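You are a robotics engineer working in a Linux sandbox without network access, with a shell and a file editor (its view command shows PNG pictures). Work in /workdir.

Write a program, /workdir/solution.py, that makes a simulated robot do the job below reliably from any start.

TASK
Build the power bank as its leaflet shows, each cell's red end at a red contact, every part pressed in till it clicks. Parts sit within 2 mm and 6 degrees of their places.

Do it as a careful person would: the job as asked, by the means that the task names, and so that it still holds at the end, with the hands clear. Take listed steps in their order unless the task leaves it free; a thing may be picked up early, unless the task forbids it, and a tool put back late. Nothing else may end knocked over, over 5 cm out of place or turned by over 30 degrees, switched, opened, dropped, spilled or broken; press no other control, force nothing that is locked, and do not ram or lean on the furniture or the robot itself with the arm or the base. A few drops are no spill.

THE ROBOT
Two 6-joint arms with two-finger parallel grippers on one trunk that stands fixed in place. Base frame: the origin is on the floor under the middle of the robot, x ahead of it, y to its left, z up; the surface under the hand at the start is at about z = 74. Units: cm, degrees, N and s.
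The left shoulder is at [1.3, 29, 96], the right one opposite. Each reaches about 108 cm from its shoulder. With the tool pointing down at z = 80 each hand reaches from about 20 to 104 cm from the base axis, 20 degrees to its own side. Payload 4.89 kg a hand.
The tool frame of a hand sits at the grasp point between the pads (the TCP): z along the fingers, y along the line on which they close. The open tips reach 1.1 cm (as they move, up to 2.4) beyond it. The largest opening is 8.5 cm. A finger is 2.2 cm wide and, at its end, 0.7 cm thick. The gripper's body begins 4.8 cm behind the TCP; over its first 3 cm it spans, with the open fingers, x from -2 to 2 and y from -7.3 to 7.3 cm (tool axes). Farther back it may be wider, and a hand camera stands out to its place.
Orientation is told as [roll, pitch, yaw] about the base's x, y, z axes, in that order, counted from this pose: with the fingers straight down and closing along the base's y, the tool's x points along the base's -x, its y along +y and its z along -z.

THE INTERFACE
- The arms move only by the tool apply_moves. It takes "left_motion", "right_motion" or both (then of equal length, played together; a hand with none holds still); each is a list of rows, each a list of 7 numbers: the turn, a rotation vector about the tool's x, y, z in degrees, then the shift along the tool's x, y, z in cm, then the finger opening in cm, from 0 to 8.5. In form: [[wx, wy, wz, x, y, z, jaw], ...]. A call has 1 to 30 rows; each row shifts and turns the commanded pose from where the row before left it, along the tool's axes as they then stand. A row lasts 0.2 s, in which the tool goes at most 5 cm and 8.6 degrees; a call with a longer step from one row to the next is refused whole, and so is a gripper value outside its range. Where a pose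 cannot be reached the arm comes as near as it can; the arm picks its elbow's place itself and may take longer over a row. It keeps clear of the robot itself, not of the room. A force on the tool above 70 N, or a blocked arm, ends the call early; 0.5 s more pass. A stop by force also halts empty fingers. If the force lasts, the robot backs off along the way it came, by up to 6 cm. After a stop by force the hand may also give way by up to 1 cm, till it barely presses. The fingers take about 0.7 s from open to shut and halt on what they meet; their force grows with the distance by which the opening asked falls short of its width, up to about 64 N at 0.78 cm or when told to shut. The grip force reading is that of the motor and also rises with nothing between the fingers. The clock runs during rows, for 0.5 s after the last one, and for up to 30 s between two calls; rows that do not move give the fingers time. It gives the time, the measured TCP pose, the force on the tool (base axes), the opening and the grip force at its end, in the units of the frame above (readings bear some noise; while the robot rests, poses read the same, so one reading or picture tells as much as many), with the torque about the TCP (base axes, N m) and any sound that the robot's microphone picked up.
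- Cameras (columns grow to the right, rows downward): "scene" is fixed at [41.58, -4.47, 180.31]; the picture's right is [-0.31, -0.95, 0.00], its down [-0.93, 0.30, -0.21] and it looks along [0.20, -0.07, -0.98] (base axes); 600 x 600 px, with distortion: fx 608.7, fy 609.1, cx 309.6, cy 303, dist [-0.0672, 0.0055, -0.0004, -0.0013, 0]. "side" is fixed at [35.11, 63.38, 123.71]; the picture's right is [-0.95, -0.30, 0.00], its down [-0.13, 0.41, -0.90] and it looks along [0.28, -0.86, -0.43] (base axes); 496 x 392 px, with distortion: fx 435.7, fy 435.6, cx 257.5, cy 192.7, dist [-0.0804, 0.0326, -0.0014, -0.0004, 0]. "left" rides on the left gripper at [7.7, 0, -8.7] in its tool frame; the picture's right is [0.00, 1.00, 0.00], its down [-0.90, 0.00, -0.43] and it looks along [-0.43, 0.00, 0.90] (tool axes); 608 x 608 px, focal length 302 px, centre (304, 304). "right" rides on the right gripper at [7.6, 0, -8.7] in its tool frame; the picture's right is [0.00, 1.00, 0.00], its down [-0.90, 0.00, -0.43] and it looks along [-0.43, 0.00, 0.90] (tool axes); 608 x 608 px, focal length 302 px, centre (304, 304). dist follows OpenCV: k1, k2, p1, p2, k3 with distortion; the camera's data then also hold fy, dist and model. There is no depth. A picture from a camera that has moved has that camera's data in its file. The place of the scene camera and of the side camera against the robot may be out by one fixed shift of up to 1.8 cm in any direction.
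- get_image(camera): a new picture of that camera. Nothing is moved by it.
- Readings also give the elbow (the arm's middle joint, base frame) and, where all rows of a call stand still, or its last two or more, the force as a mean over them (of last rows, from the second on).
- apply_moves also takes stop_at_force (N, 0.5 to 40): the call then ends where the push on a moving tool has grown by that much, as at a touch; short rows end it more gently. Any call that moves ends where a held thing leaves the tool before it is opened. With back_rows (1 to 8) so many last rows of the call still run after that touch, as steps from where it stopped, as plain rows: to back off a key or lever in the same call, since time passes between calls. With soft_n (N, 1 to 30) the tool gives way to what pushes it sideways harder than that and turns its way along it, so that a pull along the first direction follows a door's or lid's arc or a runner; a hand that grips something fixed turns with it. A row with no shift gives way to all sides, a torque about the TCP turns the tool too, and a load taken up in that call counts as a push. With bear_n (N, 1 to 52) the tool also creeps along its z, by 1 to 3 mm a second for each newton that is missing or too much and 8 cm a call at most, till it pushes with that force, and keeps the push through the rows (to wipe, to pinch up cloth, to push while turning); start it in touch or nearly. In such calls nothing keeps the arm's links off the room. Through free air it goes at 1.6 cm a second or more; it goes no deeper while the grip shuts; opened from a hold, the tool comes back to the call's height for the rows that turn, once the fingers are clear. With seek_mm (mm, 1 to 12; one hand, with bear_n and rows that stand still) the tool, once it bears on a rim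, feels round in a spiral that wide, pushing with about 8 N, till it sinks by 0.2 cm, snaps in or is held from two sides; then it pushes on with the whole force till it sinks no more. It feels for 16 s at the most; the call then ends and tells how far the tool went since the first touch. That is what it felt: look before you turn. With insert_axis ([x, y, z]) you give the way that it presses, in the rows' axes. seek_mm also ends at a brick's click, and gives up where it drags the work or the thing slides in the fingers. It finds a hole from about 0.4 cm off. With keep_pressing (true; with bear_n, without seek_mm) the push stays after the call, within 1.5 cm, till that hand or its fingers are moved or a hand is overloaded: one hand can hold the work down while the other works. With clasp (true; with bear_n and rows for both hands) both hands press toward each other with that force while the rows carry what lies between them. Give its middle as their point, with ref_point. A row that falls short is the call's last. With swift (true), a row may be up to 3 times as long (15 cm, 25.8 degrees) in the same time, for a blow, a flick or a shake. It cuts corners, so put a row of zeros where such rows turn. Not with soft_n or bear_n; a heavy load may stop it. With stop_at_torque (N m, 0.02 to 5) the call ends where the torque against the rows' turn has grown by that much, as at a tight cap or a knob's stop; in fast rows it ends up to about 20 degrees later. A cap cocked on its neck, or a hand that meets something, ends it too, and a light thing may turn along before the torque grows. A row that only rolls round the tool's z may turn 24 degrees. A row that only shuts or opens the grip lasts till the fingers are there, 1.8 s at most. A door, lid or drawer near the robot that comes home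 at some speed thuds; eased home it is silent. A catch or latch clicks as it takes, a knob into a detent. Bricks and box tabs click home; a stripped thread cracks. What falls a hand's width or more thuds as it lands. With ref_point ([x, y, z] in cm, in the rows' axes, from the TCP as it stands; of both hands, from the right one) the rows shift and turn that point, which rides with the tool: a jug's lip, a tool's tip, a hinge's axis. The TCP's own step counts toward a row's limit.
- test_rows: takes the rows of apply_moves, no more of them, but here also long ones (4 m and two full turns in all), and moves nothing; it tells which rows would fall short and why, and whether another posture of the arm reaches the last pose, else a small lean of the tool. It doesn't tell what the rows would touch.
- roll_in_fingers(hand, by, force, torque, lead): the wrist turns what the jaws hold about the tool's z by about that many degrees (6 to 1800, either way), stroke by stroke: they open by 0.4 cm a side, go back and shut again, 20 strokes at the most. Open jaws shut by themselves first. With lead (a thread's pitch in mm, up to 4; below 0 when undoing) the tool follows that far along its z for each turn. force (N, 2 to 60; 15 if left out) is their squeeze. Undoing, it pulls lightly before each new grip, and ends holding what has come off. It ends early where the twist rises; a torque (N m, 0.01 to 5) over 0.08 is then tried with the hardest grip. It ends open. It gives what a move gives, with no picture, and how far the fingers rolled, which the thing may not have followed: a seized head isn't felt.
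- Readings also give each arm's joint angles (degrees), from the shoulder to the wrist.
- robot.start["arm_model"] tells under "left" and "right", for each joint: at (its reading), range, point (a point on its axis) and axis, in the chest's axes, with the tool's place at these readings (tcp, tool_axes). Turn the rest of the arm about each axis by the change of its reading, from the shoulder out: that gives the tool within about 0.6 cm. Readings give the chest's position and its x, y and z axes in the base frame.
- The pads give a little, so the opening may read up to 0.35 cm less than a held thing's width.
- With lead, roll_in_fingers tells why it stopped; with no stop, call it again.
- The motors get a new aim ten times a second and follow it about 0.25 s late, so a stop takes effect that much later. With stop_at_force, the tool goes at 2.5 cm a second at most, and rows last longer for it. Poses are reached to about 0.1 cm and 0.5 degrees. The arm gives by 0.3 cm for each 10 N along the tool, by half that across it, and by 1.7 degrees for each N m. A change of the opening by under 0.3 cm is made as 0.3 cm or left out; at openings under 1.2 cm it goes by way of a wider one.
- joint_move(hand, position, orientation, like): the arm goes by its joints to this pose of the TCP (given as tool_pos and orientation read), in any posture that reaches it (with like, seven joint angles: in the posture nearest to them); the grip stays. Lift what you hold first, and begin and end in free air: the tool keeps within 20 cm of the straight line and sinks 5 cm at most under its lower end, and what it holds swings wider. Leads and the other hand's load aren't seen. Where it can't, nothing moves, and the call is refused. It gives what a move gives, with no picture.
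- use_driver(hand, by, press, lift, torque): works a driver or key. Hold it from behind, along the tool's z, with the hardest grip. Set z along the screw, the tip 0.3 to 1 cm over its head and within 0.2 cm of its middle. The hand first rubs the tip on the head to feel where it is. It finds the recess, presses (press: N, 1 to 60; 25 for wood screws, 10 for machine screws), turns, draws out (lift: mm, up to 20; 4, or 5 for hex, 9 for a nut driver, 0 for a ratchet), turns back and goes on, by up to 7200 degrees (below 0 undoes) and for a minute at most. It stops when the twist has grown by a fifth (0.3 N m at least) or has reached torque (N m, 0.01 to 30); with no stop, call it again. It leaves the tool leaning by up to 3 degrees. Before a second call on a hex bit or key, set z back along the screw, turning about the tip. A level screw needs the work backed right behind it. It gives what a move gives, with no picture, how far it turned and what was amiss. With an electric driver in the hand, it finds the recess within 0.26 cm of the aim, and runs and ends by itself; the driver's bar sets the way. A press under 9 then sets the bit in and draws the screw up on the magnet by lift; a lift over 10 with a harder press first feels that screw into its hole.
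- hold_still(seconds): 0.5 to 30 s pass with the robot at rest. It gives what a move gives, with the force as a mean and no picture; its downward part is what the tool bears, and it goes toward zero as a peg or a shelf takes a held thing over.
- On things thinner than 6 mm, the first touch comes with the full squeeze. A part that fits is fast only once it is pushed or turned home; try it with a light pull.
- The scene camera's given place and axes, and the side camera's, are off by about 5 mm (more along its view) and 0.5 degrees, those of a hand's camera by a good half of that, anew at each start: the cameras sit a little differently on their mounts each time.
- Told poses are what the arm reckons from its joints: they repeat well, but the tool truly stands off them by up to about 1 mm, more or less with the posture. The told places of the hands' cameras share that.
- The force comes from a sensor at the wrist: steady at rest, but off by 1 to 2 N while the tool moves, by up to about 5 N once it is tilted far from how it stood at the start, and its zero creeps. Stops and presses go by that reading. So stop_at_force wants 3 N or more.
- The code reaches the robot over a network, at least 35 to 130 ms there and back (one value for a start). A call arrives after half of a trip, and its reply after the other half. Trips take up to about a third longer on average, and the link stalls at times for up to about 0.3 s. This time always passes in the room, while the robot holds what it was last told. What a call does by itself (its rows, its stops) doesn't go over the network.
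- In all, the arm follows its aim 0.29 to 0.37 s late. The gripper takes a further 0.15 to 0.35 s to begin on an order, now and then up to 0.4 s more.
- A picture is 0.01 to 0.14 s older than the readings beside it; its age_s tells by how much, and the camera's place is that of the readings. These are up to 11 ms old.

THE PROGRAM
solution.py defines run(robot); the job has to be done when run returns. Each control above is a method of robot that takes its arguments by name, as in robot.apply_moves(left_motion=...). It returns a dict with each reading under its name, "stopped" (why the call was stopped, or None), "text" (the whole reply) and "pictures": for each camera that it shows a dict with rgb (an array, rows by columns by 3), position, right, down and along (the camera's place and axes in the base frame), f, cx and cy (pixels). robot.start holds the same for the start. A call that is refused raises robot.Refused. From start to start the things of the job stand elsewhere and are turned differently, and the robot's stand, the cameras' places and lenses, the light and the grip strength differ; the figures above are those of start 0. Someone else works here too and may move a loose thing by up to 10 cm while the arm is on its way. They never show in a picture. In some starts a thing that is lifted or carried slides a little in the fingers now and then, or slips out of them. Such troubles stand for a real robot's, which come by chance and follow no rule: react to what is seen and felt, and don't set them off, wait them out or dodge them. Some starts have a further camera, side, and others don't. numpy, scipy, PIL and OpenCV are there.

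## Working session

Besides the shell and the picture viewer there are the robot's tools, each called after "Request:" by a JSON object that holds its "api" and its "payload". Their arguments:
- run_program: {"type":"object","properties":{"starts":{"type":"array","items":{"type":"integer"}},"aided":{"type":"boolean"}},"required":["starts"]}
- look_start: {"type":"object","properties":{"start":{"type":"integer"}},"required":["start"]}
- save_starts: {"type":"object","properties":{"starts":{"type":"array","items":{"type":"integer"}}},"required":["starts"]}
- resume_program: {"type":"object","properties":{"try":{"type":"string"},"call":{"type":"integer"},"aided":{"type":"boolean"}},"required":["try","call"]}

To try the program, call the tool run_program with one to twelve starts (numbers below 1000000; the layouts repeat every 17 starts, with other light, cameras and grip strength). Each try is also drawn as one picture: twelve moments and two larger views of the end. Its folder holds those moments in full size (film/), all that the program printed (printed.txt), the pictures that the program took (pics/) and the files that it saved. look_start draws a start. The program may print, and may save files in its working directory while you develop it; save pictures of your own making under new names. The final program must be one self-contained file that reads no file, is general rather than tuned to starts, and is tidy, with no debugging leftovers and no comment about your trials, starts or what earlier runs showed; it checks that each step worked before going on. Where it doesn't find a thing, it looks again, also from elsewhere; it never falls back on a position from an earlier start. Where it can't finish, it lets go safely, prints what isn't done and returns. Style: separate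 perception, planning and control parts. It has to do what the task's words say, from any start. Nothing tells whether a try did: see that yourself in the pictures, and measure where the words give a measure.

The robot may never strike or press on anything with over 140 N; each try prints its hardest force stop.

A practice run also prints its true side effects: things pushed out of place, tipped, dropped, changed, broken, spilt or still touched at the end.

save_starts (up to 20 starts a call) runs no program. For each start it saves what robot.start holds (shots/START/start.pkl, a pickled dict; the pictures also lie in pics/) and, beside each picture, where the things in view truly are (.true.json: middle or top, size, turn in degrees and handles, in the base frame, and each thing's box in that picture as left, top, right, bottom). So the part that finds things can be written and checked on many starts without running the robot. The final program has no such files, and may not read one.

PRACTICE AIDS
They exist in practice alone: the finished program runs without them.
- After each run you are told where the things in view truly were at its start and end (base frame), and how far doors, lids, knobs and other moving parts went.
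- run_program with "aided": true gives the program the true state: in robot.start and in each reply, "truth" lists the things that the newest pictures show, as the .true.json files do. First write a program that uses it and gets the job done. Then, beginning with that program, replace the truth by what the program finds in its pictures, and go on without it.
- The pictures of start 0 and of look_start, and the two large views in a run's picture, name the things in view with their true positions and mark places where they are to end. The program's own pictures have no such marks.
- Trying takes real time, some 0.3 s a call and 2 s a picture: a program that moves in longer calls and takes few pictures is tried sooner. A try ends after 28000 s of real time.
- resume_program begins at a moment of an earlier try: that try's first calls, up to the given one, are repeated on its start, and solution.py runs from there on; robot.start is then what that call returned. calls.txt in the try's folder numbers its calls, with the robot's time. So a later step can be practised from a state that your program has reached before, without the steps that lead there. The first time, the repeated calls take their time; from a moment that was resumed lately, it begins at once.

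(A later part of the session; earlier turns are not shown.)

```bash
cd /workdir; cat dev/p1_model.py
```

```text
"""Builds the power bank in the order of its leaflet.

Model       the parts' shapes, colours and seats, and the shape of the hand
Perception  finds parts by their colours and measures them by their edges
Planning    chooses the building site, viewpoints, grasps and the arm
Control     moves the arms, sets and presses each part and checks it

Lengths are in cm, angles in degrees, forces in N. A pose is a 4x4 matrix. A part's
x axis points to the bank's port end and its z axis up. A hand's pose has its
origin at the TCP, z from the fingertips to the wrist, y along the line on which
the fingers close and x away from the camera.
"""
from collections import Counter
from dataclasses import dataclass, field, replace
from itertools import product

import cv2
import numpy as np
from scipy.ndimage import map_coordinates, maximum_filter1d, minimum_filter1d
from scipy.spatial.transform import Rotation


# ======================================================================== Model

def frame(x=0.0, y=0.0, z=0.0, yaw=0.0, pitch=0.0, roll=0.0):
    pose = np.eye(4)
    pose[:3, :3] = Rotation.from_euler("xyz", [roll, pitch, yaw], degrees=True).as_matrix()
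    pose[:3, 3] = x, y, z
    return pose


def twist(motion):
    """The pose of a shift followed by a rotation vector."""
    pose = np.eye(4)
    pose[:3, :3] = Rotation.from_rotvec(motion[3:6], degrees=True).as_matrix()
    pose[:3, 3] = motion[:3]
    return pose


def untwist(pose):
    return np.r_[pose[:3, 3], Rotation.from_matrix(pose[:3, :3]).as_rotvec(degrees=True)]


def inverse(pose):
    return np.linalg.inv(pose)


def carry(pose, points):
    return np.asarray(points, float) @ pose[:3, :3].T + pose[:3, 3]


def yaw_of(pose):
    return np.degrees(np.arctan2(pose[1, 0], pose[0, 0]))


def pitch_of(pose):
    return -np.degrees(np.arcsin(np.clip(pose[2, 0], -1, 1)))


def roll_of(pose):
    return np.degrees(np.arctan2(pose[2, 1], pose[2, 2]))


def tilt_of(pose):
    return np.degrees(np.arccos(np.clip(pose[2, 2], -1, 1)))


def levelled(pose):
    return frame(*pose[:3, 3], yaw_of(pose))


def raised(pose, height):
    return frame(z=height) @ pose


def apart(a, b):
    """The horizontal distance between two poses."""
    return np.linalg.norm(a[:2, 3] - b[:2, 3])


def wrapped(angle):
    return (angle + 180) % 360 - 180


def lattice(xs, ys, zs):
    return np.stack(np.meshgrid(xs, ys, zs, indexing="ij"), -1).reshape(-1, 3).astype(float)


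def oblong(x, y, half_x, half_y, z):
    return lattice((x - half_x, x + half_x), (y - half_y, y + half_y), z)


def rounded(half_x, half_y, radius, zs):
    """The corners of a box with round upright edges."""
    turn = np.radians(np.arange(0, 91, 22.5))
    arc = np.c_[half_x + radius * (np.cos(turn) - 1), half_y + radius * (np.sin(turn) - 1)]
    return np.array([[*(point * sign), z] for point in arc for sign in product((-1, 1), repeat=2)
                     for z in np.atleast_1d(zs)])


def ring(radius, heights):
    turn = np.radians(np.arange(0, 360, 11.25))
    return np.array([[radius * np.cos(a), radius * np.sin(a), z] for a in turn for z in heights])


def barrel(radius, ends):
    return ring(radius, ends)[:, [2, 0, 1]]


def block(xs, ys, zs):
    """A box as its lowest and highest corner."""
    return np.sort(np.array([xs, ys, zs], float), axis=1).T


TABLE = 74.0

# Mixes of red, green and blue that are higher inside a patch than around it.
LIGHT, DARK = (1 / 3, 1 / 3, 1 / 3), (-1 / 3, -1 / 3, -1 / 3)
RED, GREEN, TEAL = (1, -1, 0), (-1, 1, 0), (-1, 0.5, 0.5)
YELLOW, ORANGE, NOT_TEAL = (0.5, 0.5, -1), (1, 0, -1), (1, -0.5, -0.5)


@dataclass(eq=False)
class Patch:
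    """A convex body or mark whose outline can be seen; `along` keeps the edges of one axis only."""
    points: np.ndarray
    tint: tuple
    along: int = None
    weight: float = 1.0


@dataclass(eq=False)
class Skin:
    """Points on a part's surface, each with its colour and a normal as long as its share of the area."""
    points: np.ndarray
    normals: np.ndarray
    colours: np.ndarray

    def __add__(self, other):
        return Skin(*(np.concatenate(pair) for pair in zip(vars(self).values(), vars(other).values())))

    @property
    def core(self):
        """The middle of what has the main colour."""
        return np.average(self.points, 0, np.linalg.norm(self.normals, axis=1) * (self.colours == self.colours[0]))

    @property
    def radius(self):
        return np.linalg.norm(self.points - self.core, axis=1).mean()

    def marked(self, colour, xs, ys, zs):
        low, high = block(xs, ys, zs)
        return replace(self, colours=np.where(np.all((low <= self.points) & (self.points <= high), 1), colour, self.colours))


def cuboid(colour, xs, ys, zs, pitch):
    box = block(xs, ys, zs)
    size = box[1] - box[0]
    ticks = [np.linspace(*ends, 2 * int(np.ceil(np.ptp(ends) / pitch)) + 1)[1::2] for ends in box.T]
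    points, normals = [], []
    for axis, side in product(range(3), range(2)):
        face = lattice(*(box[side, k] if k == axis else ticks[k] for k in range(3)))
        points += [*face]
        normals += [np.eye(3)[axis] * (2 * side - 1) * size.prod() / size[axis] / len(face)] * len(face)
    return Skin(np.array(points), np.array(normals), np.full(len(points), colour))


def drum(colour, radius, ends, pitch, axes=(0, 1, 2)):
    """A cylinder along the last of the axes."""
    levels = np.linspace(*ends, 2 * int(np.ceil(np.ptp(ends) / pitch)) + 1)[1::2]
    wall = ring(radius, levels).reshape(32, -1, 3)[::2].reshape(-1, 3)
    lids = np.concatenate([ring(share * radius, ends).reshape(32, 2, 3)[::4].reshape(-1, 3) for share in (0.5, 0.87)])
    normals = np.r_[wall * [1, 1, 0] * 2 * np.pi * np.ptp(ends) / len(wall),
                    np.sign(lids - np.mean(ends)) * [0, 0, 2 * np.pi * radius ** 2 / len(lids)]]
    order = np.argsort(axes)
    return Skin(np.r_[wall, lids][:, order], normals[:, order], np.full(len(normals), colour))


@dataclass(eq=False)
class Part:
    name: str
    half: tuple                 # half its length and width
    top: float                  # its highest level above its origin
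    rests: tuple                # heights above the table at which its origin is looked for
    signature: list             # (colour, points that have it); the first point is the anchor
    patches: list
    walls: list = field(default_factory=list)       # boxes that hide its own marks
    skin: Skin = None           # for parts that can come to lie in any way; it begins with the main colour
    turns: tuple = (0,)         # yaws under which it is the same part
    tip_level: float = 0.3      # level of the fingertips on it in a grasp
    grip_shift: float = 0.0     # place of the fingers along it in a grasp
    squeeze: float = 0.35
    margin: float = 1.2         # how much wider than it the fingers open
    bottom: float = 0.0

    @property
    def width(self):
        return 2 * self.half[1]

    def box(self, grow=0.0):
        x, y = self.half[0] + grow, self.half[1] + grow
        return block((-x, x), (-y, y), (self.bottom - grow, self.top + grow))


BAY_Y, BAY_X = 1.11, (-5.72, 1.39)


def shell(name, floor, rim, tone, extra, **grasp):
    """A shell with four bays, their marks at the level `floor`, and its rim at the level `rim`."""
    plus, minus, dividers = (-3.32, 3.79), (-8.12, -1.015), ((-2.29, -2.03), (4.81, 5.01))
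    patches = [Patch(lattice((9.11, 9.3), (-2, 2), rim), LIGHT, 1),
               Patch(lattice((-9.3, -9.11), (-2, 2), rim), LIGHT, 1),
               Patch(lattice((-8.8, -2.5), (-0.1, 0.1), rim), LIGHT, 0),
               Patch(lattice((-1.8, 4.6), (-0.1, 0.1), rim), LIGHT, 0)]
    patches += [Patch(lattice(xs, (-2, 2), rim + 0.29), LIGHT, 1) for xs in dividers]
    walls = [block(xs, (-2.12, 2.12), (0, rim + 0.28)) for xs in dividers]
    walls += [block((-9.1, 4.8), (-0.1, 0.1), (0, rim - 0.01))]
    for side in (-1, 1):
        y = side * BAY_Y
        patches += [Patch(lattice((-7.5, 4.7), (side * 2.12, side * 2.55), rim), LIGHT, 0),
                    Patch(lattice((6.2, 8.8), (side * 2.36, side * 2.55), rim), LIGHT, 0)]
        patches += [Patch(oblong(x, y, 0.115, 0.44, floor), DARK, weight=2) for x in minus]
        for x in plus:
            patches += [Patch(oblong(x, y, 0.115, 0.44, floor), RED, weight=2),
                        Patch(oblong(x, y, 0.44, 0.115, floor), RED, weight=2)]
        walls += [block((-9.3, 9.3), (side * 2.12, side * 2.55), (0, rim - 0.01)),
                  block((side * 9.11, side * 9.3), (-2.55, 2.55), (0, rim - 0.01))]
    floors = lattice((-6.5, -4.6, 0.5, 2.5), (-BAY_Y, BAY_Y), floor)
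    signature = [("reddish", lattice(plus[1], (BAY_Y, -BAY_Y), floor)),
                 ("reddish", lattice(plus[0], (BAY_Y, -BAY_Y), floor)),
                 ("plain", floors), (tone, floors)]
    return Part(name, (9.3, 2.55), rim + 0.3, (0.0,), signature, patches + extra, walls, margin=1.8, **grasp)


WHITE = shell("white bottom shell", 0.26, 1.2, "whitish", [], tip_level=0.45)

FUSE_X, FUSE_Y = 5.5, 0.9
GREY = shell("grey middle shell", 1.17, 2.08, "greyish",
             [Patch(oblong(FUSE_X, y, 0.075, 0.57, 1.94), DARK, weight=3) for y in (-FUSE_Y, FUSE_Y)], tip_level=0.9)

CELL = Part(
    "cell", (3.25, 0.92), 0.92, (0.92, 1.4),
    [("red", lattice((2.7, 2.45, 2.95), (0, -0.4, 0.4), 0.75)),
     ("green", lattice((-2.8, -1.6, -0.4, 0.8, 1.7), (-0.45, 0, 0.45), 0.75)),
     ("green", lattice((-2.8, -2.2), (-0.45, 0, 0.45), 0.75)),
     ("green", lattice((1.0, 1.7), (-0.45, 0, 0.45), 0.75))],
    [Patch(np.r_[barrel(0.91, (-3.15, 2.27)), barrel(0.84, [-3.22])], GREEN),
     Patch(np.r_[barrel(0.91, (2.27, 3.13)), barrel(0.84, [3.2])], RED)],
    [block((-3.1, 3.1), (-y, y), (-z, z)) for y, z in ((0.8, 0.4), (0.4, 0.8), (0.63, 0.63))],
    drum("green", 0.91, (-3.2, 2.27), 0.7, (1, 2, 0)) + drum("red", 0.91, (2.27, 3.2), 0.35, (1, 2, 0)),
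    tip_level=-0.28, squeeze=0.4, margin=1.1, bottom=-0.92)

TORCH = Part(
    "torch module", (1.4, 1.1), 0.9, (1.3, 0.3),
    [("yellow", lattice(1.07, (0, -0.55, 0.55), 0.9)),
     ("light", lattice((-0.8, -0.4, 0.0), (-0.5, 0, 0.5), 0.9)),
     ("not yellow", lattice((-0.8, -0.2, 2.0), (-0.5, 0.5), 0.9)),
     ("not green", lattice((-0.8, 0.5), (-0.5, 0.5), 0.9))],
    [Patch(lattice((-1.12, 0.32), (-0.82, 0.82), 0.9), LIGHT),
     Patch(lattice((0.75, 1.39), (-0.92, 0.92), 0.9), YELLOW)],
    skin=cuboid("black", (-1.4, 1.4), (-1.1, 1.1), (0, 0.9), 0.35).marked("white", (-1.12, 0.32), (-0.82, 0.82), (0.89, 1))
    .marked("yellow", (0.75, 1.39), (-0.92, 0.92), (0.89, 1)).marked("yellow", (1.39, 2), (-0.7, 0.7), (0.1, 0.8)),
    tip_level=0.45)

BOARD = Part(
    "control board", (1.35, 2.0), 1.1, (1.3, 0.3),
    [("green", np.r_[lattice(-1.05, (0, -1.6, -0.8), 0.78), lattice((-0.3, 0.5), (-1.6, 0.35), 0.78)]),
     ("not green", lattice((-0.35, 0.35), (-0.85, -0.35), 0.78)),
     ("not green", np.r_[lattice((-2.0, 2.0), (-1, 1), 0.78), lattice(0, (-2.6, 2.6), 0.78)]),
     ("dark", lattice((-0.35, 0.35), (-0.85, -0.35), 0.78)),
     ("yellowish", lattice(1.09, (-1.0, -0.6, -0.2), 0.78))],
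    [Patch(rounded(1.35, 2.0, 0.1, (0.65, 0.78)), GREEN),
     Patch(lattice((-0.75, 0.75), (-1.2, 0.0), 0.78), RED),
     Patch(lattice((0.98, 1.2), (-1.32, 0.1), 0.78), ORANGE)],
    skin=(cuboid("green", (-1.35, 1.35), (-2, 2), (0.65, 0.78), 0.35).marked("dark", (-0.75, 0.75), (-1.2, 0), (0.77, 1))
          .marked("yellowish", (0.98, 1.3), (-1.32, 0.1), (0.77, 1)).marked("any", (-0.8, 1.3), (0.5, 1.9), (0.77, 1))
          .marked("any", (-1.3, -0.6), (-1.9, 1.9), (0, 0.66)).marked("not green", (0.1, 1.3), (-1.7, -0.4), (0, 0.66))
          .marked("not green", (0.6, 1.3), (0.5, 1.4), (0, 0.66))
          + cuboid("any", (-1.3, 1.3), (-1.8, 1.8), (0, 0.65), 1.0)),
    tip_level=0.42)

FUSE = Part(
    "fuse", (0.2, 0.55), 1.6, (0.6,),
    [("red", lattice(0, (0, -0.3, 0.3), (1.4, 1.55))),
     ("not red", np.r_[lattice((-0.95, 0.95), (-0.4, 0.4), 1.3), lattice(0, (-1.2, 1.2), 1.3)]),
     ("not green", ring(1.5, [1.3])[::4])],
    [Patch(lattice((-0.2, 0.2), (-0.55, 0.55), (0.8, 1.6)), RED)],
    skin=(cuboid("red", (-0.2, 0.2), (-0.55, 0.55), (0.8, 1.6), 0.16)
          + cuboid("metal", (-0.03, 0.03), (-0.53, 0.53), (0, 0.8), 0.2).marked("any", (-1, 1), (-0.2, 0.2), (0, 1))),
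    turns=(0, 180), tip_level=1.22, grip_shift=0.65, squeeze=1.1)

DISPLAY = Part(
    "display", (1.1, 0.9), 0.9, (1.3, 0.3),
    [("green", lattice(0.65, (-0.05, -0.3, 0.2), 0.9)),
     ("not green", np.r_[lattice((-0.5, 0.0, 1.3), (-0.4, 0.4), 0.9), lattice(0.65, (-1, 1), 0.9)]),
     ("not green", ring(1.7, [0.9])[::4]),
     ("dim", lattice((-0.75, -0.35, 0.05), (-0.55, 0, 0.55), 0.9))],
    [Patch(lattice((-0.99, 0.99), (-0.79, 0.79), 0.9), DARK),
     Patch(lattice((0.47, 0.84), (-0.5, 0.4), 0.9), GREEN)],
    skin=cuboid("white", (-1.1, 1.1), (-0.9, 0.9), (0, 0.9), 0.28).marked("black", (-1, 1), (-0.8, 0.8), (0.89, 1))
    .marked("green", (0.47, 0.84), (-0.5, 0.4), (0.89, 1)),
    tip_level=0.5)

PORT_X, WINDOW_Y, BUTTON_Y = 7.52, -0.6, 1.5
COVER = Part(
    "top cover", (9.3, 2.55), 1.3, (0.0,),
    [("teal", np.r_[lattice(-8.4, (0, -1.8, 1.8), 1.3), lattice((-4, 0, 5.3), (-1.9, 1.9), 1.3)]),
     ("teal", lattice((6.6, 8.5), 1.9, 1.3)),
     ("not teal", lattice((7.0, 8.0), (-1.1, -0.1), 1.3)),
     ("not teal", np.r_[lattice(-10.5, (-1, 1), 1.3), lattice((-7, 7), (-3.8, 3.8), 0.6)])],
    [Patch(rounded(9.29, 2.54, 0.6, 1.28), TEAL),
     Patch(oblong(PORT_X, WINDOW_Y, 1.36, 1.16, 1.3), NOT_TEAL, weight=2),
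     Patch(oblong(PORT_X, BUTTON_Y, 0.275, 0.275, 1.3), NOT_TEAL, weight=2)],
    tip_level=0.4, margin=1.8)

PANE = Part(
    "window pane", (1.35, 1.15), 0.3, (1.3, 0.3),
    [("smoked", lattice((0, -0.95, 0.95), (0, -0.75, 0.75), 0.3)),
     ("pale", np.r_[lattice((-2.4, 2.4), (-0.8, 0.8), 0.3), lattice((-1, 1), (-2.2, 2.2), 0.3)])],
    [Patch(lattice((-1.35, 1.35), (-1.15, 1.15), 0.3), DARK)],
    skin=cuboid("shaded", (-1.35, 1.35), (-1.15, 1.15), (0, 0.3), 0.3), turns=(0, 180), tip_level=-0.06)

BUTTON = Part(
    "power button", (0.6, 0.6), 1.2, (0.0, 0.5),
    [("orange", lattice((0, -0.25, 0.25), (0, -0.25, 0.25), 1.1)),
     ("not orange", ring(1.3, [0.9])[::4])],
    [Patch(np.r_[ring(0.59, (0.55, 1.1)), ring(0.52, [1.2])], ORANGE)],
    skin=drum("orange", 0.6, (0.55, 1.2), 0.17) + drum("orange", 0.26, (0, 0.55), 0.17),
    turns=tuple(range(0, 360, 30)), tip_level=0.75)


@dataclass(eq=False)
class Step:
    part: Part
    seat: np.ndarray            # the part's pose in the frame of the bottom shell
    release: float              # how far above its seat the fingers let go of it
    face: float                 # level of the face that is pressed, above its origin
    spots: tuple = (0.0,)       # places along it where it is pressed, in turn


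def cell_steps(level):
    return [Step(CELL, frame(x, y, level), 1.1, 0.92) for x in BAY_X[::-1] for y in (-BAY_Y, BAY_Y)]


LEAFLET = [*cell_steps(1.18),
           Step(TORCH, frame(7.31, 0, 0.29), 0.2, 0.9),
           Step(GREY, frame(z=1.2), 0.3, 2.08, (1.0, 3.2, -5.5, 0.0)),
           *cell_steps(3.28),
           Step(BOARD, frame(PORT_X, 0, 2.37), 0.55, 0.78),
           Step(FUSE, frame(FUSE_X, -FUSE_Y, 2.42), 0.0, 1.6, (0.65,)),
           Step(FUSE, frame(FUSE_X, FUSE_Y, 2.42), 0.0, 1.6, (0.65,)),
           Step(DISPLAY, frame(PORT_X, WINDOW_Y, 3.15), 0.15, 0.9),
           Step(COVER, frame(z=3.28), 0.35, 1.3, (0.0, 4.5, -6.0, 2.0)),
           Step(PANE, frame(PORT_X, WINDOW_Y, 4.28), 0.44, 0.3),
           Step(BUTTON, frame(PORT_X, BUTTON_Y, 4.03), 0.25, 1.2)]


def filled(host, places):
    """A shell as it looks with cells at these places."""
    if not len(places):
        return host
    caps, wraps = (np.concatenate([points + place for place in places]) for _, points in CELL.signature[:2])
    marks = np.concatenate([points for _, points in host.signature[:2]])
    bare = [mark for mark in marks if np.abs(places[:, :2] + [2.4, 0] - mark[:2]).sum(1).min() > 0.5]
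    signature = [("red", caps), ("green", wraps)] + ([("reddish", np.array(bare))] if bare else [])
    patches = [replace(patch, points=patch.points + place, weight=0.3) for place in places for patch in CELL.patches]
    walls = [wall + place for place in places for wall in CELL.walls]
    return replace(host, signature=signature, patches=host.patches + patches, walls=host.walls + walls,
                   top=places[0, 2] + CELL.top)


def fingertip(opening):
    """How far the fingertips reach beyond the TCP."""
    return float(np.interp(opening, [0, 2, 3.5, 5, 6.8, 8.5], [2.33, 2.35, 2.26, 2.05, 1.63, 1.02]))


def hand_blocks(opening):
    """Boxes around the fingers, their links and the gripper's body, in the hand's frame."""
    gap, tip = opening / 2, -fingertip(opening) - 0.07
    blocks = [block((-2.4, 2.4), (-8, 8), (4.0, 9))]
    for side in (-1, 1):
        blocks += [block((-1.2, 1.2), (side * (gap - 0.08), side * (gap + 0.8)), (tip - 0.08, 5)),
                   block((-1.5, 1.5), (side * gap, side * (gap + 1.6)), (tip + 1.5, 5)),
                   block((-2.0, 2.0), (side * gap, side * (gap + 5)), (tip + 3.6, 5))]
    return blocks
```

```bash
cd /workdir; cat dev/p2_perception.py
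```

```text
# =================================================================== Perception

class Eye:
    """What is known about one hand camera: the table's colour in it and the error of its mount."""

    def __init__(self):
        self.white = None
        self.correction = np.eye(4)


def ramp(value, low, high):
    return np.clip((value - low) / (high - low), 0, 1)


class View:
    """One picture of a hand camera, with colours relative to the table's."""

    def __init__(self, picture, eye, hand, opening, table):
        self.eye, self.hand = eye, hand
        left, _, right = np.linalg.svd(np.array([picture[k] for k in ("right", "down", "along")], float).T)
        self.told = frame(*picture["position"])
        self.told[:3, :3] = left @ right
        self.distance = self.told[2, 3] - table
        self.focal, self.centre = picture["f"], np.array([picture["cx"], picture["cy"]]) - 0.5
        self.rgb = picture["rgb"].astype(np.float32) + 8
        if eye.white is None:
            eye.white = np.median(self.rgb[:len(self.rgb) // 2].reshape(-1, 3), axis=0)
        self.image = self.rgb / eye.white
        self.hand_solids = [(hand, box) for box in hand_blocks(opening)]
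        self.maps = {}

    @property
    def camera(self):
        return self.told @ self.eye.correction

    def project(self, points, nudge=np.eye(4)):
        local = carry(inverse(self.camera @ nudge), points)
        return self.focal * local[..., :2] / np.maximum(local[..., 2:], 0.1) + self.centre

    def cast(self, pixels, level):
        """Where the rays through these pixels meet a level plane."""
        camera = self.camera
        rays = np.c_[(pixels - self.centre) / self.focal, np.ones(len(pixels))] @ camera[:3, :3].T
        return camera[:3, 3] + rays * (level - camera[2, 3]) / np.minimum(rays[:, 2:], -0.05)

    def sees(self, points, solids=()):
        """Which points lie in the picture and behind neither the hand nor one of the solids."""
        pixels = self.project(points)
        seen = np.all((pixels > 3) & (pixels < np.array(self.image.shape[1::-1]) - 4), axis=-1)
        for pose, box in [*self.hand_solids, *solids]:
            back = inverse(pose)
            origin = carry(back, self.camera[:3, 3])
            ray = carry(back, points) - origin
            ray[np.abs(ray) < 1e-9] = 1e-9
            first, second = (box[0] - origin) / ray, (box[1] - origin) / ray
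            enter, leave = np.minimum(first, second).max(-1), np.maximum(first, second).min(-1)
            seen &= ~((enter < leave) & (enter < 1) & (leave > 0))
        return seen

    def tinted(self, tint):
        if tint not in self.maps:
            self.maps[tint] = cv2.GaussianBlur(self.image @ np.float32(tint), (0, 0), 0.6)
        return self.maps[tint]

    def colour(self, name):
        """How much each pixel has this colour, from 0 to 1."""
        if name.startswith("not "):
            return 1 - self.colour(name[4:])
        if name not in self.maps:
            smooth = cv2.GaussianBlur(self.image, (0, 0), 0.6)
            r, b = (np.log(smooth[..., k] / smooth[..., 1]) for k in (0, 2))
            shine = np.log(smooth.mean(-1))
            plain = ramp(np.maximum(abs(r), abs(b)), 0.3, 0.15)
            hollow, groove, ridge = (
                cv2.morphologyEx(shine, kind, np.ones((int(size * self.focal / self.distance) | 1,) * 2, np.uint8))
                for kind, size in ((cv2.MORPH_BLACKHAT, 4.5), (cv2.MORPH_BLACKHAT, 0.6), (cv2.MORPH_TOPHAT, 0.6)))
            self.maps.update(
                shine=shine, plain=plain, bare=plain * ramp(abs(shine + 0.12), 0.36, 0.28),
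                paper=plain * ramp(shine, 0.15, 0.3) * ramp(r - b, 0.0, 0.05),
                whitish=0.7 + 0.3 * ramp(shine, 0.2, 0.5), greyish=1 - 0.3 * ramp(shine, 0.2, 0.5),
                red=ramp(r, 0.4, 0.7) * ramp(b, -0.6, -0.4),
                reddish=ramp(r, 0.1, 0.3) * ramp(b, -0.6, -0.4),
                green=ramp(r, -0.15, -0.35) * ramp(b, -0.1, -0.25),
                teal=ramp(r, -0.25, -0.5) * ramp(b, -0.25, -0.12),
                orange=ramp(r, 0.25, 0.45) * ramp(b, -0.4, -0.6),
                yellow=ramp(b, -0.35, -0.65) * ramp(r, -0.15, 0.0) * ramp(r, 0.55, 0.4),
                yellowish=ramp(b, -0.2, -0.4) * ramp(r, -0.45, -0.2),
                light=ramp(shine, 0.0, 0.3), dark=ramp(shine, -0.1, -0.4), dim=ramp(shine, 0.3, 0.0),
                pale=plain * ramp(shine, 0.0, 0.25), black=ramp(hollow, 0.25, 0.5) * ramp(shine, 0.0, -0.3),
                white=plain * ramp(shine, -0.15, 0.1) * ramp(r - b, 0.03, 0.08), shaded=ramp(hollow, 0.1, 0.35),
                metal=0.35 + 0.65 * plain * ramp(np.maximum(ridge, groove), 0.06, 0.2), any=np.full_like(shine, 0.5),
                smoked=ramp(hollow, 0.25, 0.45) * ramp(abs(r - 0.12), 0.45, 0.3) * ramp(b, -0.3, -0.15))
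        return self.maps[name]

    def read(self, layer, points):
        """The values of a picture-sized layer at points of the room; a half outside the picture."""
        pixels = np.rint(self.project(points)).astype(int)
        inside = np.clip(pixels, 0, np.array(layer.shape[::-1]) - 1)
        return np.where((inside == pixels).all(-1), layer[inside[..., 1], inside[..., 0]], 0.5)


def spot(view, part, table, allowed):
    """Rough poses of a part in one view, judged by its colours, as (score, pose), best first.

    `allowed` tells for points of the room whether the part may be seen there.
    """
    colour, points = part.signature[0]
    anchor = points[0]
    rows, columns = np.nonzero(view.colour(colour) > 0.5)
    yaws = np.arange(0, 360 / len(part.turns), min(15, 25 // part.half[0]))
    spins = np.array([frame(yaw=yaw)[:3, :3] for yaw in yaws])
    pitch = np.clip(part.half[1] / 5, 0.15, 0.2 if anchor[1] else 0.5)
    found = []
    for rest in part.rests:
        places = view.cast(np.c_[columns, rows].astype(float), table + rest + anchor[2])
        places = places[np.unique(np.rint(places[:, :2] / pitch), axis=0, return_index=True)[1]]
        places = places[allowed(places)]
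        pairs = np.indices((len(places), len(yaws))).reshape(2, -1).T
        score = np.ones(len(pairs))
        for colour, points in part.signature:
            offsets = np.einsum("kij,nj->kni", spins, points - anchor)
            score *= view.read(view.colour(colour), places[pairs[:, 0], None] + offsets[pairs[:, 1]]).mean(-1)
            pairs, score = pairs[score > 0.3], score[score > 0.3]
        found.append(np.c_[score, places[pairs[:, 0]] - (spins @ anchor)[pairs[:, 1]], yaws[pairs[:, 1]]])
    found, results = np.concatenate(found), []
    while len(found):
        best = found[np.argmax(found[:, 0])]
        turn = wrapped((found[:, 4] - best[4]) * len(part.turns)) / len(part.turns)
        near = np.linalg.norm(found[:, 1:3] - best[1:3], axis=1) < max(1.0, part.half[1])
        near &= (abs(turn) < 40) & (found[:, 3] == best[3])
        crest = near & (found[:, 0] > 0.9 * best[0])
        results.append((best[0], frame(*found[crest, 1:4].mean(0), best[4] + turn[crest].mean())))
        found = found[~near]
    return results


class Outline:
    """Points on the edges of a part that one view should show, with the picture's contrast across them."""
    SPACING, STEP = 3.0, 0.5

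    def __init__(self, view, part, pose, solids, reach):
        self.view, self.reach = view, reach
        pieces = [self.trace(pose, patch, index) for index, patch in enumerate(part.patches)]
        points, normals, patches = (np.concatenate(column) for column in zip(*pieces))
        seen = view.sees(carry(pose, points), [*solids, *((pose, wall) for wall in part.walls)])
        self.points, self.normals, self.patch = points[seen], normals[seen], patches[seen]
        self.pixels = view.project(carry(pose, self.points))
        self.weight = np.array([patch.weight for patch in part.patches])[self.patch]
        self.offsets = np.arange(-reach, reach + 0.01, self.STEP)
        self.drop = np.zeros((len(self.points), len(self.offsets)))
        for tint in {patch.tint for patch in part.patches}:
            own = np.array([patch.tint == tint for patch in part.patches])[self.patch]
            self.drop[own] = self.profile(view.tinted(tint), own)
        self.contrast = np.maximum(self.drop, 0) / (np.abs(self.drop) + 0.06)

    def trace(self, pose, patch, index):
        pixels = self.view.project(carry(pose, patch.points))
        hull = cv2.convexHull(np.float32(pixels), returnPoints=False)[:, 0]
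        start, span = patch.points[hull], patch.points[np.roll(hull, -1)] - patch.points[hull]
        run = pixels[np.roll(hull, -1)] - pixels[hull]
        length = np.maximum(np.linalg.norm(run, axis=1), 1e-6)
        normal = np.c_[run[:, 1], -run[:, 0]] / length[:, None]
        if patch.along is not None:
            length = length * (np.abs(span).argmax(1) == patch.along)
        ends = np.cumsum(np.minimum(length, 600))
        stations = np.arange(self.SPACING / 2, ends[-1], self.SPACING)
        edge = np.searchsorted(ends, stations)
        share = 1 - (ends[edge] - stations) / np.minimum(length[edge], 600)
        return start[edge] + span[edge] * share[:, None], normal[edge], np.full(len(edge), index)

    def profile(self, layer, own):
        """How much the layer falls outward, at each offset from the points."""
        pixels, normals = self.pixels[own, None, None], self.normals[own, None, None]
        across = np.arange(-self.reach - 1, self.reach + 1.01, self.STEP)[:, None, None]
        spots = pixels + normals * across + normals[..., ::-1] * [-1, 1] * np.array([[-1], [0], [1]])
        values = map_coordinates(layer, [spots[..., 1], spots[..., 0]], order=1, mode="nearest").mean(-1)
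        return values[:, :-4] - values[:, 4:]

    def outward(self, pose, nudge=np.eye(4)):
        """How far the points lie outward of where they were traced, with the part at this pose."""
        return np.sum((self.view.project(carry(pose, self.points), nudge) - self.pixels) * self.normals, axis=1)

    def edges(self):
        """For each point the offset of the nearest clear edge and how far it can be trusted."""
        index = np.argmax(self.drop * np.exp(-(self.offsets / self.reach) ** 2), axis=1)
        index = np.clip(index, 1, len(self.offsets) - 2)
        rows = np.arange(len(index))
        for _ in range(2):
            before, here, after = (self.drop[rows, index + k] for k in (-1, 0, 1))
            index = np.clip(index + (after > here) - ((before > here) & (after <= here)), 1, len(self.offsets) - 2)
        before, here, after = (self.drop[rows, index + k] for k in (-1, 0, 1))
        peak = (here >= before) & (here >= after)
        fine = 0.5 * (after - before) / np.maximum(2 * here - before - after, 1e-9) * peak
        return self.offsets[index] + fine * self.STEP, peak * self.contrast[rows, index] ** 2 * self.weight

    def support(self):
        """The share of the outline that the picture bears out."""
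        if len(self.points) < 8:
            return 0.0
        offset, trust = self.edges()
        return float(np.sum(np.sqrt(trust * self.weight) * ramp(abs(offset), 2.0, 1.0)) / self.weight.sum())


def lock_on(view, part, pose, solids, shift, turn):
    """The pose within `shift` and `turn` of the given one whose outline meets the most edges."""
    scale = view.focal / np.linalg.norm(view.camera[:3, 3] - pose[:3, 3])
    radius = np.hypot(*part.half)
    grain = max(1.0, shift * scale / 12)
    reach = np.ceil(1.3 * scale * (shift + radius * np.radians(turn)) + 2)
    outline = Outline(view, part, pose, solids, reach)
    if len(outline.points) < 8:
        return pose
    keep = slice(None, None, len(outline.points) // 400 + 1)
    slopes = np.array([outline.outward(pose @ frame(*step)) / 0.01
                       for step in ((0.01, 0, 0, 0), (0, 0.01, 0, 0), (0, 0, 0, 0.01))])[:, keep]
    shifts = np.linspace(-shift, shift, 2 * int(np.ceil(shift * scale / grain)) + 1)
    turns = np.linspace(-turn, turn, 2 * int(np.ceil(np.radians(turn) * radius * scale / grain / 1.5)) + 1)
    strength = np.maximum(outline.drop, 0) / (np.abs(outline.drop) + 0.2) * outline.weight[:, None]
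    strength = maximum_filter1d(strength[keep], 2 * int(grain) + 1, axis=1)
    trials = lattice(shifts, shifts, turns)
    index = np.clip(np.rint((trials @ slopes + reach) / Outline.STEP).astype(int), 0, strength.shape[1] - 1)
    votes = strength[np.arange(len(strength)), index].sum(1)
    x, y, yaw = trials[np.argmax(votes * (1 - 0.03 * np.sum((trials / [shift, shift, turn + 1e-6]) ** 2, axis=1)))]
    return pose @ frame(x, y, 0, yaw)


def adjust(outlines, pose, prior, spread, mount_spread=None):
    """The pose that lays the outlines on their edges, given a prior with this spread along its six axes.

    With `mount_spread` the camera's mount is corrected too. Each patch may be a little larger or smaller.
    """
    spread = np.r_[spread, mount_spread if mount_spread is not None else []]
    offset, trust = (np.concatenate(column) for column in zip(*(outline.edges() for outline in outlines)))
    patch = np.concatenate([outline.patch for outline in outlines])
    growth = np.eye(patch.max() + 1)[patch]

    def outward(motion):
        nudge = twist(motion[6:]) if len(motion) > 6 else np.eye(4)
        return np.concatenate([outline.outward(pose @ twist(motion), nudge) for outline in outlines])

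    count = len(spread)
    start = outward(np.zeros(count))
    slopes = np.c_[np.array([(outward(0.01 * axis) - start) / 0.01 for axis in np.eye(count)]).T, growth]
    stiffness = 1 / np.r_[spread, np.full(growth.shape[1], 0.5)] ** 2
    strain = np.zeros(len(stiffness))
    strain[:6] = untwist(inverse(prior) @ pose)
    if count > 6:
        strain[6:12] = untwist(outlines[0].view.eye.correction)
    step = np.zeros(len(stiffness))
    for tolerance in (50, 4, 2, 1, 0.7, 0.5, 0.5):
        weight = 0.5 * trust / (1 + ((offset - start - slopes @ step) / tolerance) ** 2)
        normal = slopes.T @ (slopes * weight[:, None]) + np.diag(stiffness)
        step = np.linalg.solve(normal, slopes.T @ (weight * (offset - start)) - stiffness * strain)
    if count > 6:
        outlines[0].view.eye.correction = outlines[0].view.eye.correction @ twist(step[6:12])
    return pose @ twist(step)


def measure(part, sightings, prior, spread, mount_spread=None):
    """Fits one pose to several (view, rough pose, solids); returns it and the support in each view."""
    pose, poses = sightings[0][1], [rough for _, rough, _ in sightings]
    for reach in (3.5, 3.0, 2.5, 2.5):
        outlines = [Outline(view, part, at, solids, reach) for (view, _, solids), at in zip(sightings, poses)]
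        if sum(len(outline.points) for outline in outlines) < 8:
            return pose, [0.0] * len(sightings)
        pose = adjust(outlines, pose, prior, spread, mount_spread)
        poses = [pose] * len(sightings)
    return pose, [Outline(view, part, pose, solids, 2.5).support() for view, _, solids in sightings]


# How far a part may be from where it is expected, along and about its own axes.
FLAT = np.array([1, 1, 0.02, 0.05, 0.05, 10])       # level at a known height
STANDING = np.array([1, 1, 0.1, 0.2, 0.1, 10])      # level at about a known height
LYING = np.array([1, 1, 0.3, 3, 6, 10])             # as it happens to lie
HELD = np.array([0.5, 0.1, 0.08, 0.5, 1.5, 1])      # between the fingers


def follow(part, pose, views, spread, solids=lambda view: (), shift=0.9, turn=4):
    """Measures a part that is near this pose in all the views; returns its pose and the support in each."""
    turn = turn if len(part.turns) <= 2 else 0
    sightings = [(view, lock_on(view, part, pose, solids(view), shift, turn), solids(view)) for view in views]
    return measure(part, sightings, pose, spread)


def at_rest(part, pose, table):
    """A measured pose without the small errors of height and tilt that the part's way of lying rules out."""
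    height = pose[2, 3] - table
    if part is CELL:
        pose = frame(*pose[:3, 3], yaw_of(pose), pitch_of(pose))
    if tilt_of(pose) > 4:
        return pose
    rest = min(part.rests, key=lambda rest: abs(rest - height))
    near = -0.1 < height - rest < 0.3 if part is CELL else abs(height - rest) < 0.2 + 0.04 * part.half[0]
    return raised(levelled(pose), (rest - height) * near)


def sight(view, part, room, solids=(), tries=8, cluster=None):
    """The parts of one kind that a view shows, as (quality, pose), best first."""
    results = []
    for score, rough in spot(view, part, room.table, lambda at: room.holds(at) & view.sees(at, solids))[:tries]:
        pose = lock_on(view, part, rough, (), 0.7, min(30, 30 / part.half[0]) if len(part.turns) <= 2 else 0)
        pose, (support,) = measure(part, [(view, pose, ())], pose, FLAT)
        results.append((score * support, pose))
    return distinct(results, np.add(part.half, 0.7) if cluster is None else cluster)


def distinct(results, cluster):
    """The best of each cluster of sightings."""
    kept = []
    for quality, pose in sorted(results, key=lambda result: -result[0]):
        if all(np.any(np.abs(carry(inverse(other), pose[:3, 3])[:2]) > cluster) for _, other in kept):
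            kept.append((quality, pose))
    return kept


class Evidence:
    """What one view says for and against a part's colours, apart from where those are known to be anyway."""

    def __init__(self, view, part, known=(), solids=()):
        self.view, self.skin, self.solids = view, part.skin, solids
        names, self.index = np.unique(part.skin.colours, return_inverse=True)
        self.layers = np.array([2 * view.colour(name) - 1 for name in names], np.float32)
        hidden = [(None, carry(pose, lattice(*box.T))) for pose, box in view.hand_solids]
        for colour, points in [*known, *hidden]:
            hull = cv2.convexHull(np.rint(np.clip(view.project(points), -2000, 2000)).astype(np.int32))
            for name, layer in zip(names, self.layers):
                if colour in (None, name):
                    mask = cv2.dilate(cv2.fillConvexPoly(np.zeros(layer.shape, np.uint8), hull, 1), None) > 0
                    layer[mask] = 0 if colour is None else np.minimum(layer[mask], 0)
        self.layers[:, [0, -1]] = self.layers[:, :, [0, -1]] = 0
        self.blurred = self.layers

    def smooth(self, layer, size):
        return cv2.GaussianBlur(layer, (0, 0), size * self.view.focal / self.view.distance)

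    def blur(self, size):
        self.blurred = np.array([self.smooth(layer, size) for layer in self.layers])

    def presence(self, places):
        """How much the picture around these places looks like the part."""
        layer = np.maximum(self.layers[self.index[0]], 0.8 * self.layers.max(0) - 0.2)
        seen = self.view.sees(places, self.solids)
        return np.where(seen, self.view.read(self.smooth(layer, 0.5 * self.skin.radius), places), -0.4)

    def judge(self, poses):
        """For each of these poses the area of the part that the picture bears out, and the area that it would show."""
        local = np.float32(inverse(self.view.camera) @ poses)
        spins, places = local[:, :3, :3].transpose(0, 2, 1), local[:, None, :3, 3]
        points = np.float32(self.skin.points) @ spins + places
        facing = -np.float32(self.skin.normals) @ (spins @ places.transpose(0, 2, 1)) / np.linalg.norm(places, axis=-1)[..., None]
        shown = np.maximum(facing[..., 0], 0) * (self.skin.colours != "any")
        pixels = self.view.focal * points[..., :2] / points[..., 2:] + np.float32(self.view.centre + 0.5)
        pixels = np.clip(pixels, 0, np.float32(self.layers.shape[:0:-1]) - 1).astype(int)
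        return np.sum(shown * self.blurred[self.index, pixels[..., 1], pixels[..., 0]], 1), shown.sum(1)


def unlike(poses, core, count):
    """Of poses in their order of merit the first ones that differ in place or attitude."""
    middles, spins, kept = poses[:, :3, :3] @ core + poses[:, :3, 3], poses[:, :3, :3].reshape(-1, 9), []
    free = np.ones(len(poses), bool)
    while free.any() and len(kept) < count:
        kept.append(np.argmax(free))
        free &= (spins @ spins[kept[-1]] < 2.7) | (np.linalg.norm(middles - middles[kept[-1]], axis=1) > 1.2)
    return kept


def find_any_way(part, clues, middles, floor):
    """The pose of a part that lies in any way with its middle near one of these places, as (quality, pose).

    Many attitudes are tried, and ever fewer of them improved by chance steps that get ever smaller.
    """
    chance, skin = np.random.default_rng(0), part.skin
    poses = np.tile(np.eye(4), (1500, len(middles), 1, 1))
    poses[..., :3, :3] = Rotation.random(len(poses), random_state=0).as_matrix()[:, None]
    poses[..., :3, 3] = middles - poses[..., :3, :3] @ skin.core
    poses = poses.reshape(-1, 4, 4)
    for step, count in zip(np.geomspace(0.2 * skin.radius + 0.1, 0.012, 18), np.geomspace(150, 1, 18)):
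        for clue in clues:
            clue.blur(max(0.5 * step, 0.04))
        moves = np.tile(np.eye(4), (max(1, 2000 // len(poses)), 1, 1, 1)).repeat(len(poses), 1)
        moves = moves.reshape(-1, 4, 4)
        turns = Rotation.from_rotvec(chance.normal(0, 0.6 * step / skin.radius, (len(moves), 3))).as_matrix()
        moves[:, :3, :3] = turns
        moves[:, :3, 3] = skin.core - turns @ skin.core + chance.normal(0, 0.5 * step, (len(moves), 3))
        moves[:len(poses)] = np.eye(4)
        poses = (poses @ moves.reshape(-1, len(poses), 4, 4)).reshape(-1, 4, 4)
        lowest = np.min(poses[:, 2, :3] @ skin.points.T, 1) + poses[:, 2, 3]
        poses[:, 2, 3] += np.maximum(floor - lowest, 0)
        proof, area = np.sum([clue.judge(poses) for clue in clues], 0)
        order = np.argsort(-proof)
        kept = order[unlike(poses[order], skin.core, count)]
        poses = poses[kept]
    return proof[kept[0]] / area[kept[0]], poses[0]


def likely_places(part, clues, near, radius, room, count=4):
    """The places around a point at which all the views look most like the part."""
    ticks = np.arange(-radius, radius, 0.3)
    places = lattice(ticks + near[0], ticks + near[1], room.table + np.arange(0.3, 6.5, 0.4))
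    places = places[room.holds(places)]
    score = np.mean([clue.presence(places) for clue in clues], 0) - np.linalg.norm((places - near)[:, :2], axis=1) / 50
    found = []
    while len(found) < count and score.max() > -0.7:
        found.append(places[np.argmax(score)])
        score[np.linalg.norm((places - found[-1]) * [1, 1, 0.4], axis=1) < part.skin.radius + 0.3] = -1
    return np.array(found)


class Room:
    """The table, the wall on its right, the leaflets that stand at its far side and where it is bare."""
    XS, YS = np.arange(25, 105, 0.5), np.arange(-85, 50, 0.5)
    LEAFLET_LEAN, LEAFLET_HEIGHT = 0.65, 27

    def __init__(self, table):
        self.table, self.wall = table, -85.0
        self.front = np.full(len(self.YS), self.XS[-1])
        self.bare = np.zeros((len(self.XS), len(self.YS)), bool)

    def plan_of(self, views, colour):
        """A map of one colour over the table, each place from the view that is most nearly above it."""
        places = lattice(self.XS, self.YS, self.table).reshape(len(self.XS), len(self.YS), 3)
        values, nearest = np.full(places.shape[:2], np.nan), np.full(places.shape[:2], np.inf)
        for view in views:
            distance = np.linalg.norm(places - view.camera[:3, 3], axis=-1)
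            better = view.sees(places) & (distance < nearest)
            values[better], nearest[better] = view.read(view.colour(colour), places[better]), distance[better]
        return values

    def chart(self, views):
        self.bare = self.plan_of(views, "bare") > 0.5
        self.find_wall(self.plan_of(views, "shine"))
        self.find_leaflets(self.plan_of(views, "paper") > 0.5)

    def find_wall(self, shine):
        """The wall is lighter than the table, whose edge runs a little before it."""
        rise = shine[:, :-4] - shine[:, 4:]
        known = np.isfinite(rise)
        share = (rise > 0.1).sum(0) / np.maximum(known.sum(0), 40) * (self.YS[2:-2] < -45)
        if share.max() > 0.6:
            self.wall = self.YS[2:-2][share > 0.9 * share.max()].mean() + 0.25

    def find_leaflets(self, paper):
        """A leaflet stands up, so unlike a pale tray it seems to reach to the far end of the map."""
        paper[self.XS < 70] = False
        paper[:, self.YS < self.wall + 4] = False
        paper = cv2.morphologyEx(np.uint8(paper), cv2.MORPH_CLOSE, np.ones((3, 3), np.uint8))
        _, labels, stats, _ = cv2.connectedComponentsWithStats(paper)
        far = self.XS[stats[:, cv2.CC_STAT_TOP] + stats[:, cv2.CC_STAT_HEIGHT] - 1] > 96
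        sheets = (far & (stats[:, cv2.CC_STAT_AREA] > 100))[labels] & (labels > 0)
        front = np.where(sheets.any(0), self.XS[sheets.argmax(0)], self.XS[-1])
        self.front = maximum_filter1d(minimum_filter1d(front, 31), 25)

    def behind_leaflet(self, points, margin=0.0):
        height = points[..., 2] - self.table
        front = np.interp(points[..., 1], self.YS, self.front)
        return (points[..., 0] + margin > front + self.LEAFLET_LEAN * height) & (height < self.LEAFLET_HEIGHT)

    def holds(self, points):
        """Whether a loose part can lie at these points."""
        x, y = points[..., 0], points[..., 1]
        return (x > self.XS[0]) & (x < np.interp(y, self.YS, self.front) - 0.5) & (y > self.wall + 1) & (y < 45)


def inventory(views, wanted, room, fixed):
    """Rough poses of the wanted parts, given as {part: how many}, apart from the `fixed` solids.

    The kinds that are easiest to tell come first and are then left out of the search for the others.
    """
    solids, found = list(fixed), {}
    for part in (COVER, WHITE, GREY, CELL, BOARD, TORCH, BUTTON, DISPLAY, FUSE, PANE):
        if wanted.get(part):
            results = [(quality * (0.75 + 0.25 * ramp(apart(view.camera, pose), 25, 8)), pose) for view in views
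                       for quality, pose in sight(view, part, room, solids, 6 + 3 * wanted[part])]
            found[part] = [(quality, pose) for quality, pose in distinct(results, np.add(part.half, 0.7)) if quality > 0.15]
            solids += [(pose, part.box(0.3)) for quality, pose in found[part][:wanted[part]] if quality > 0.3]
    return found
```

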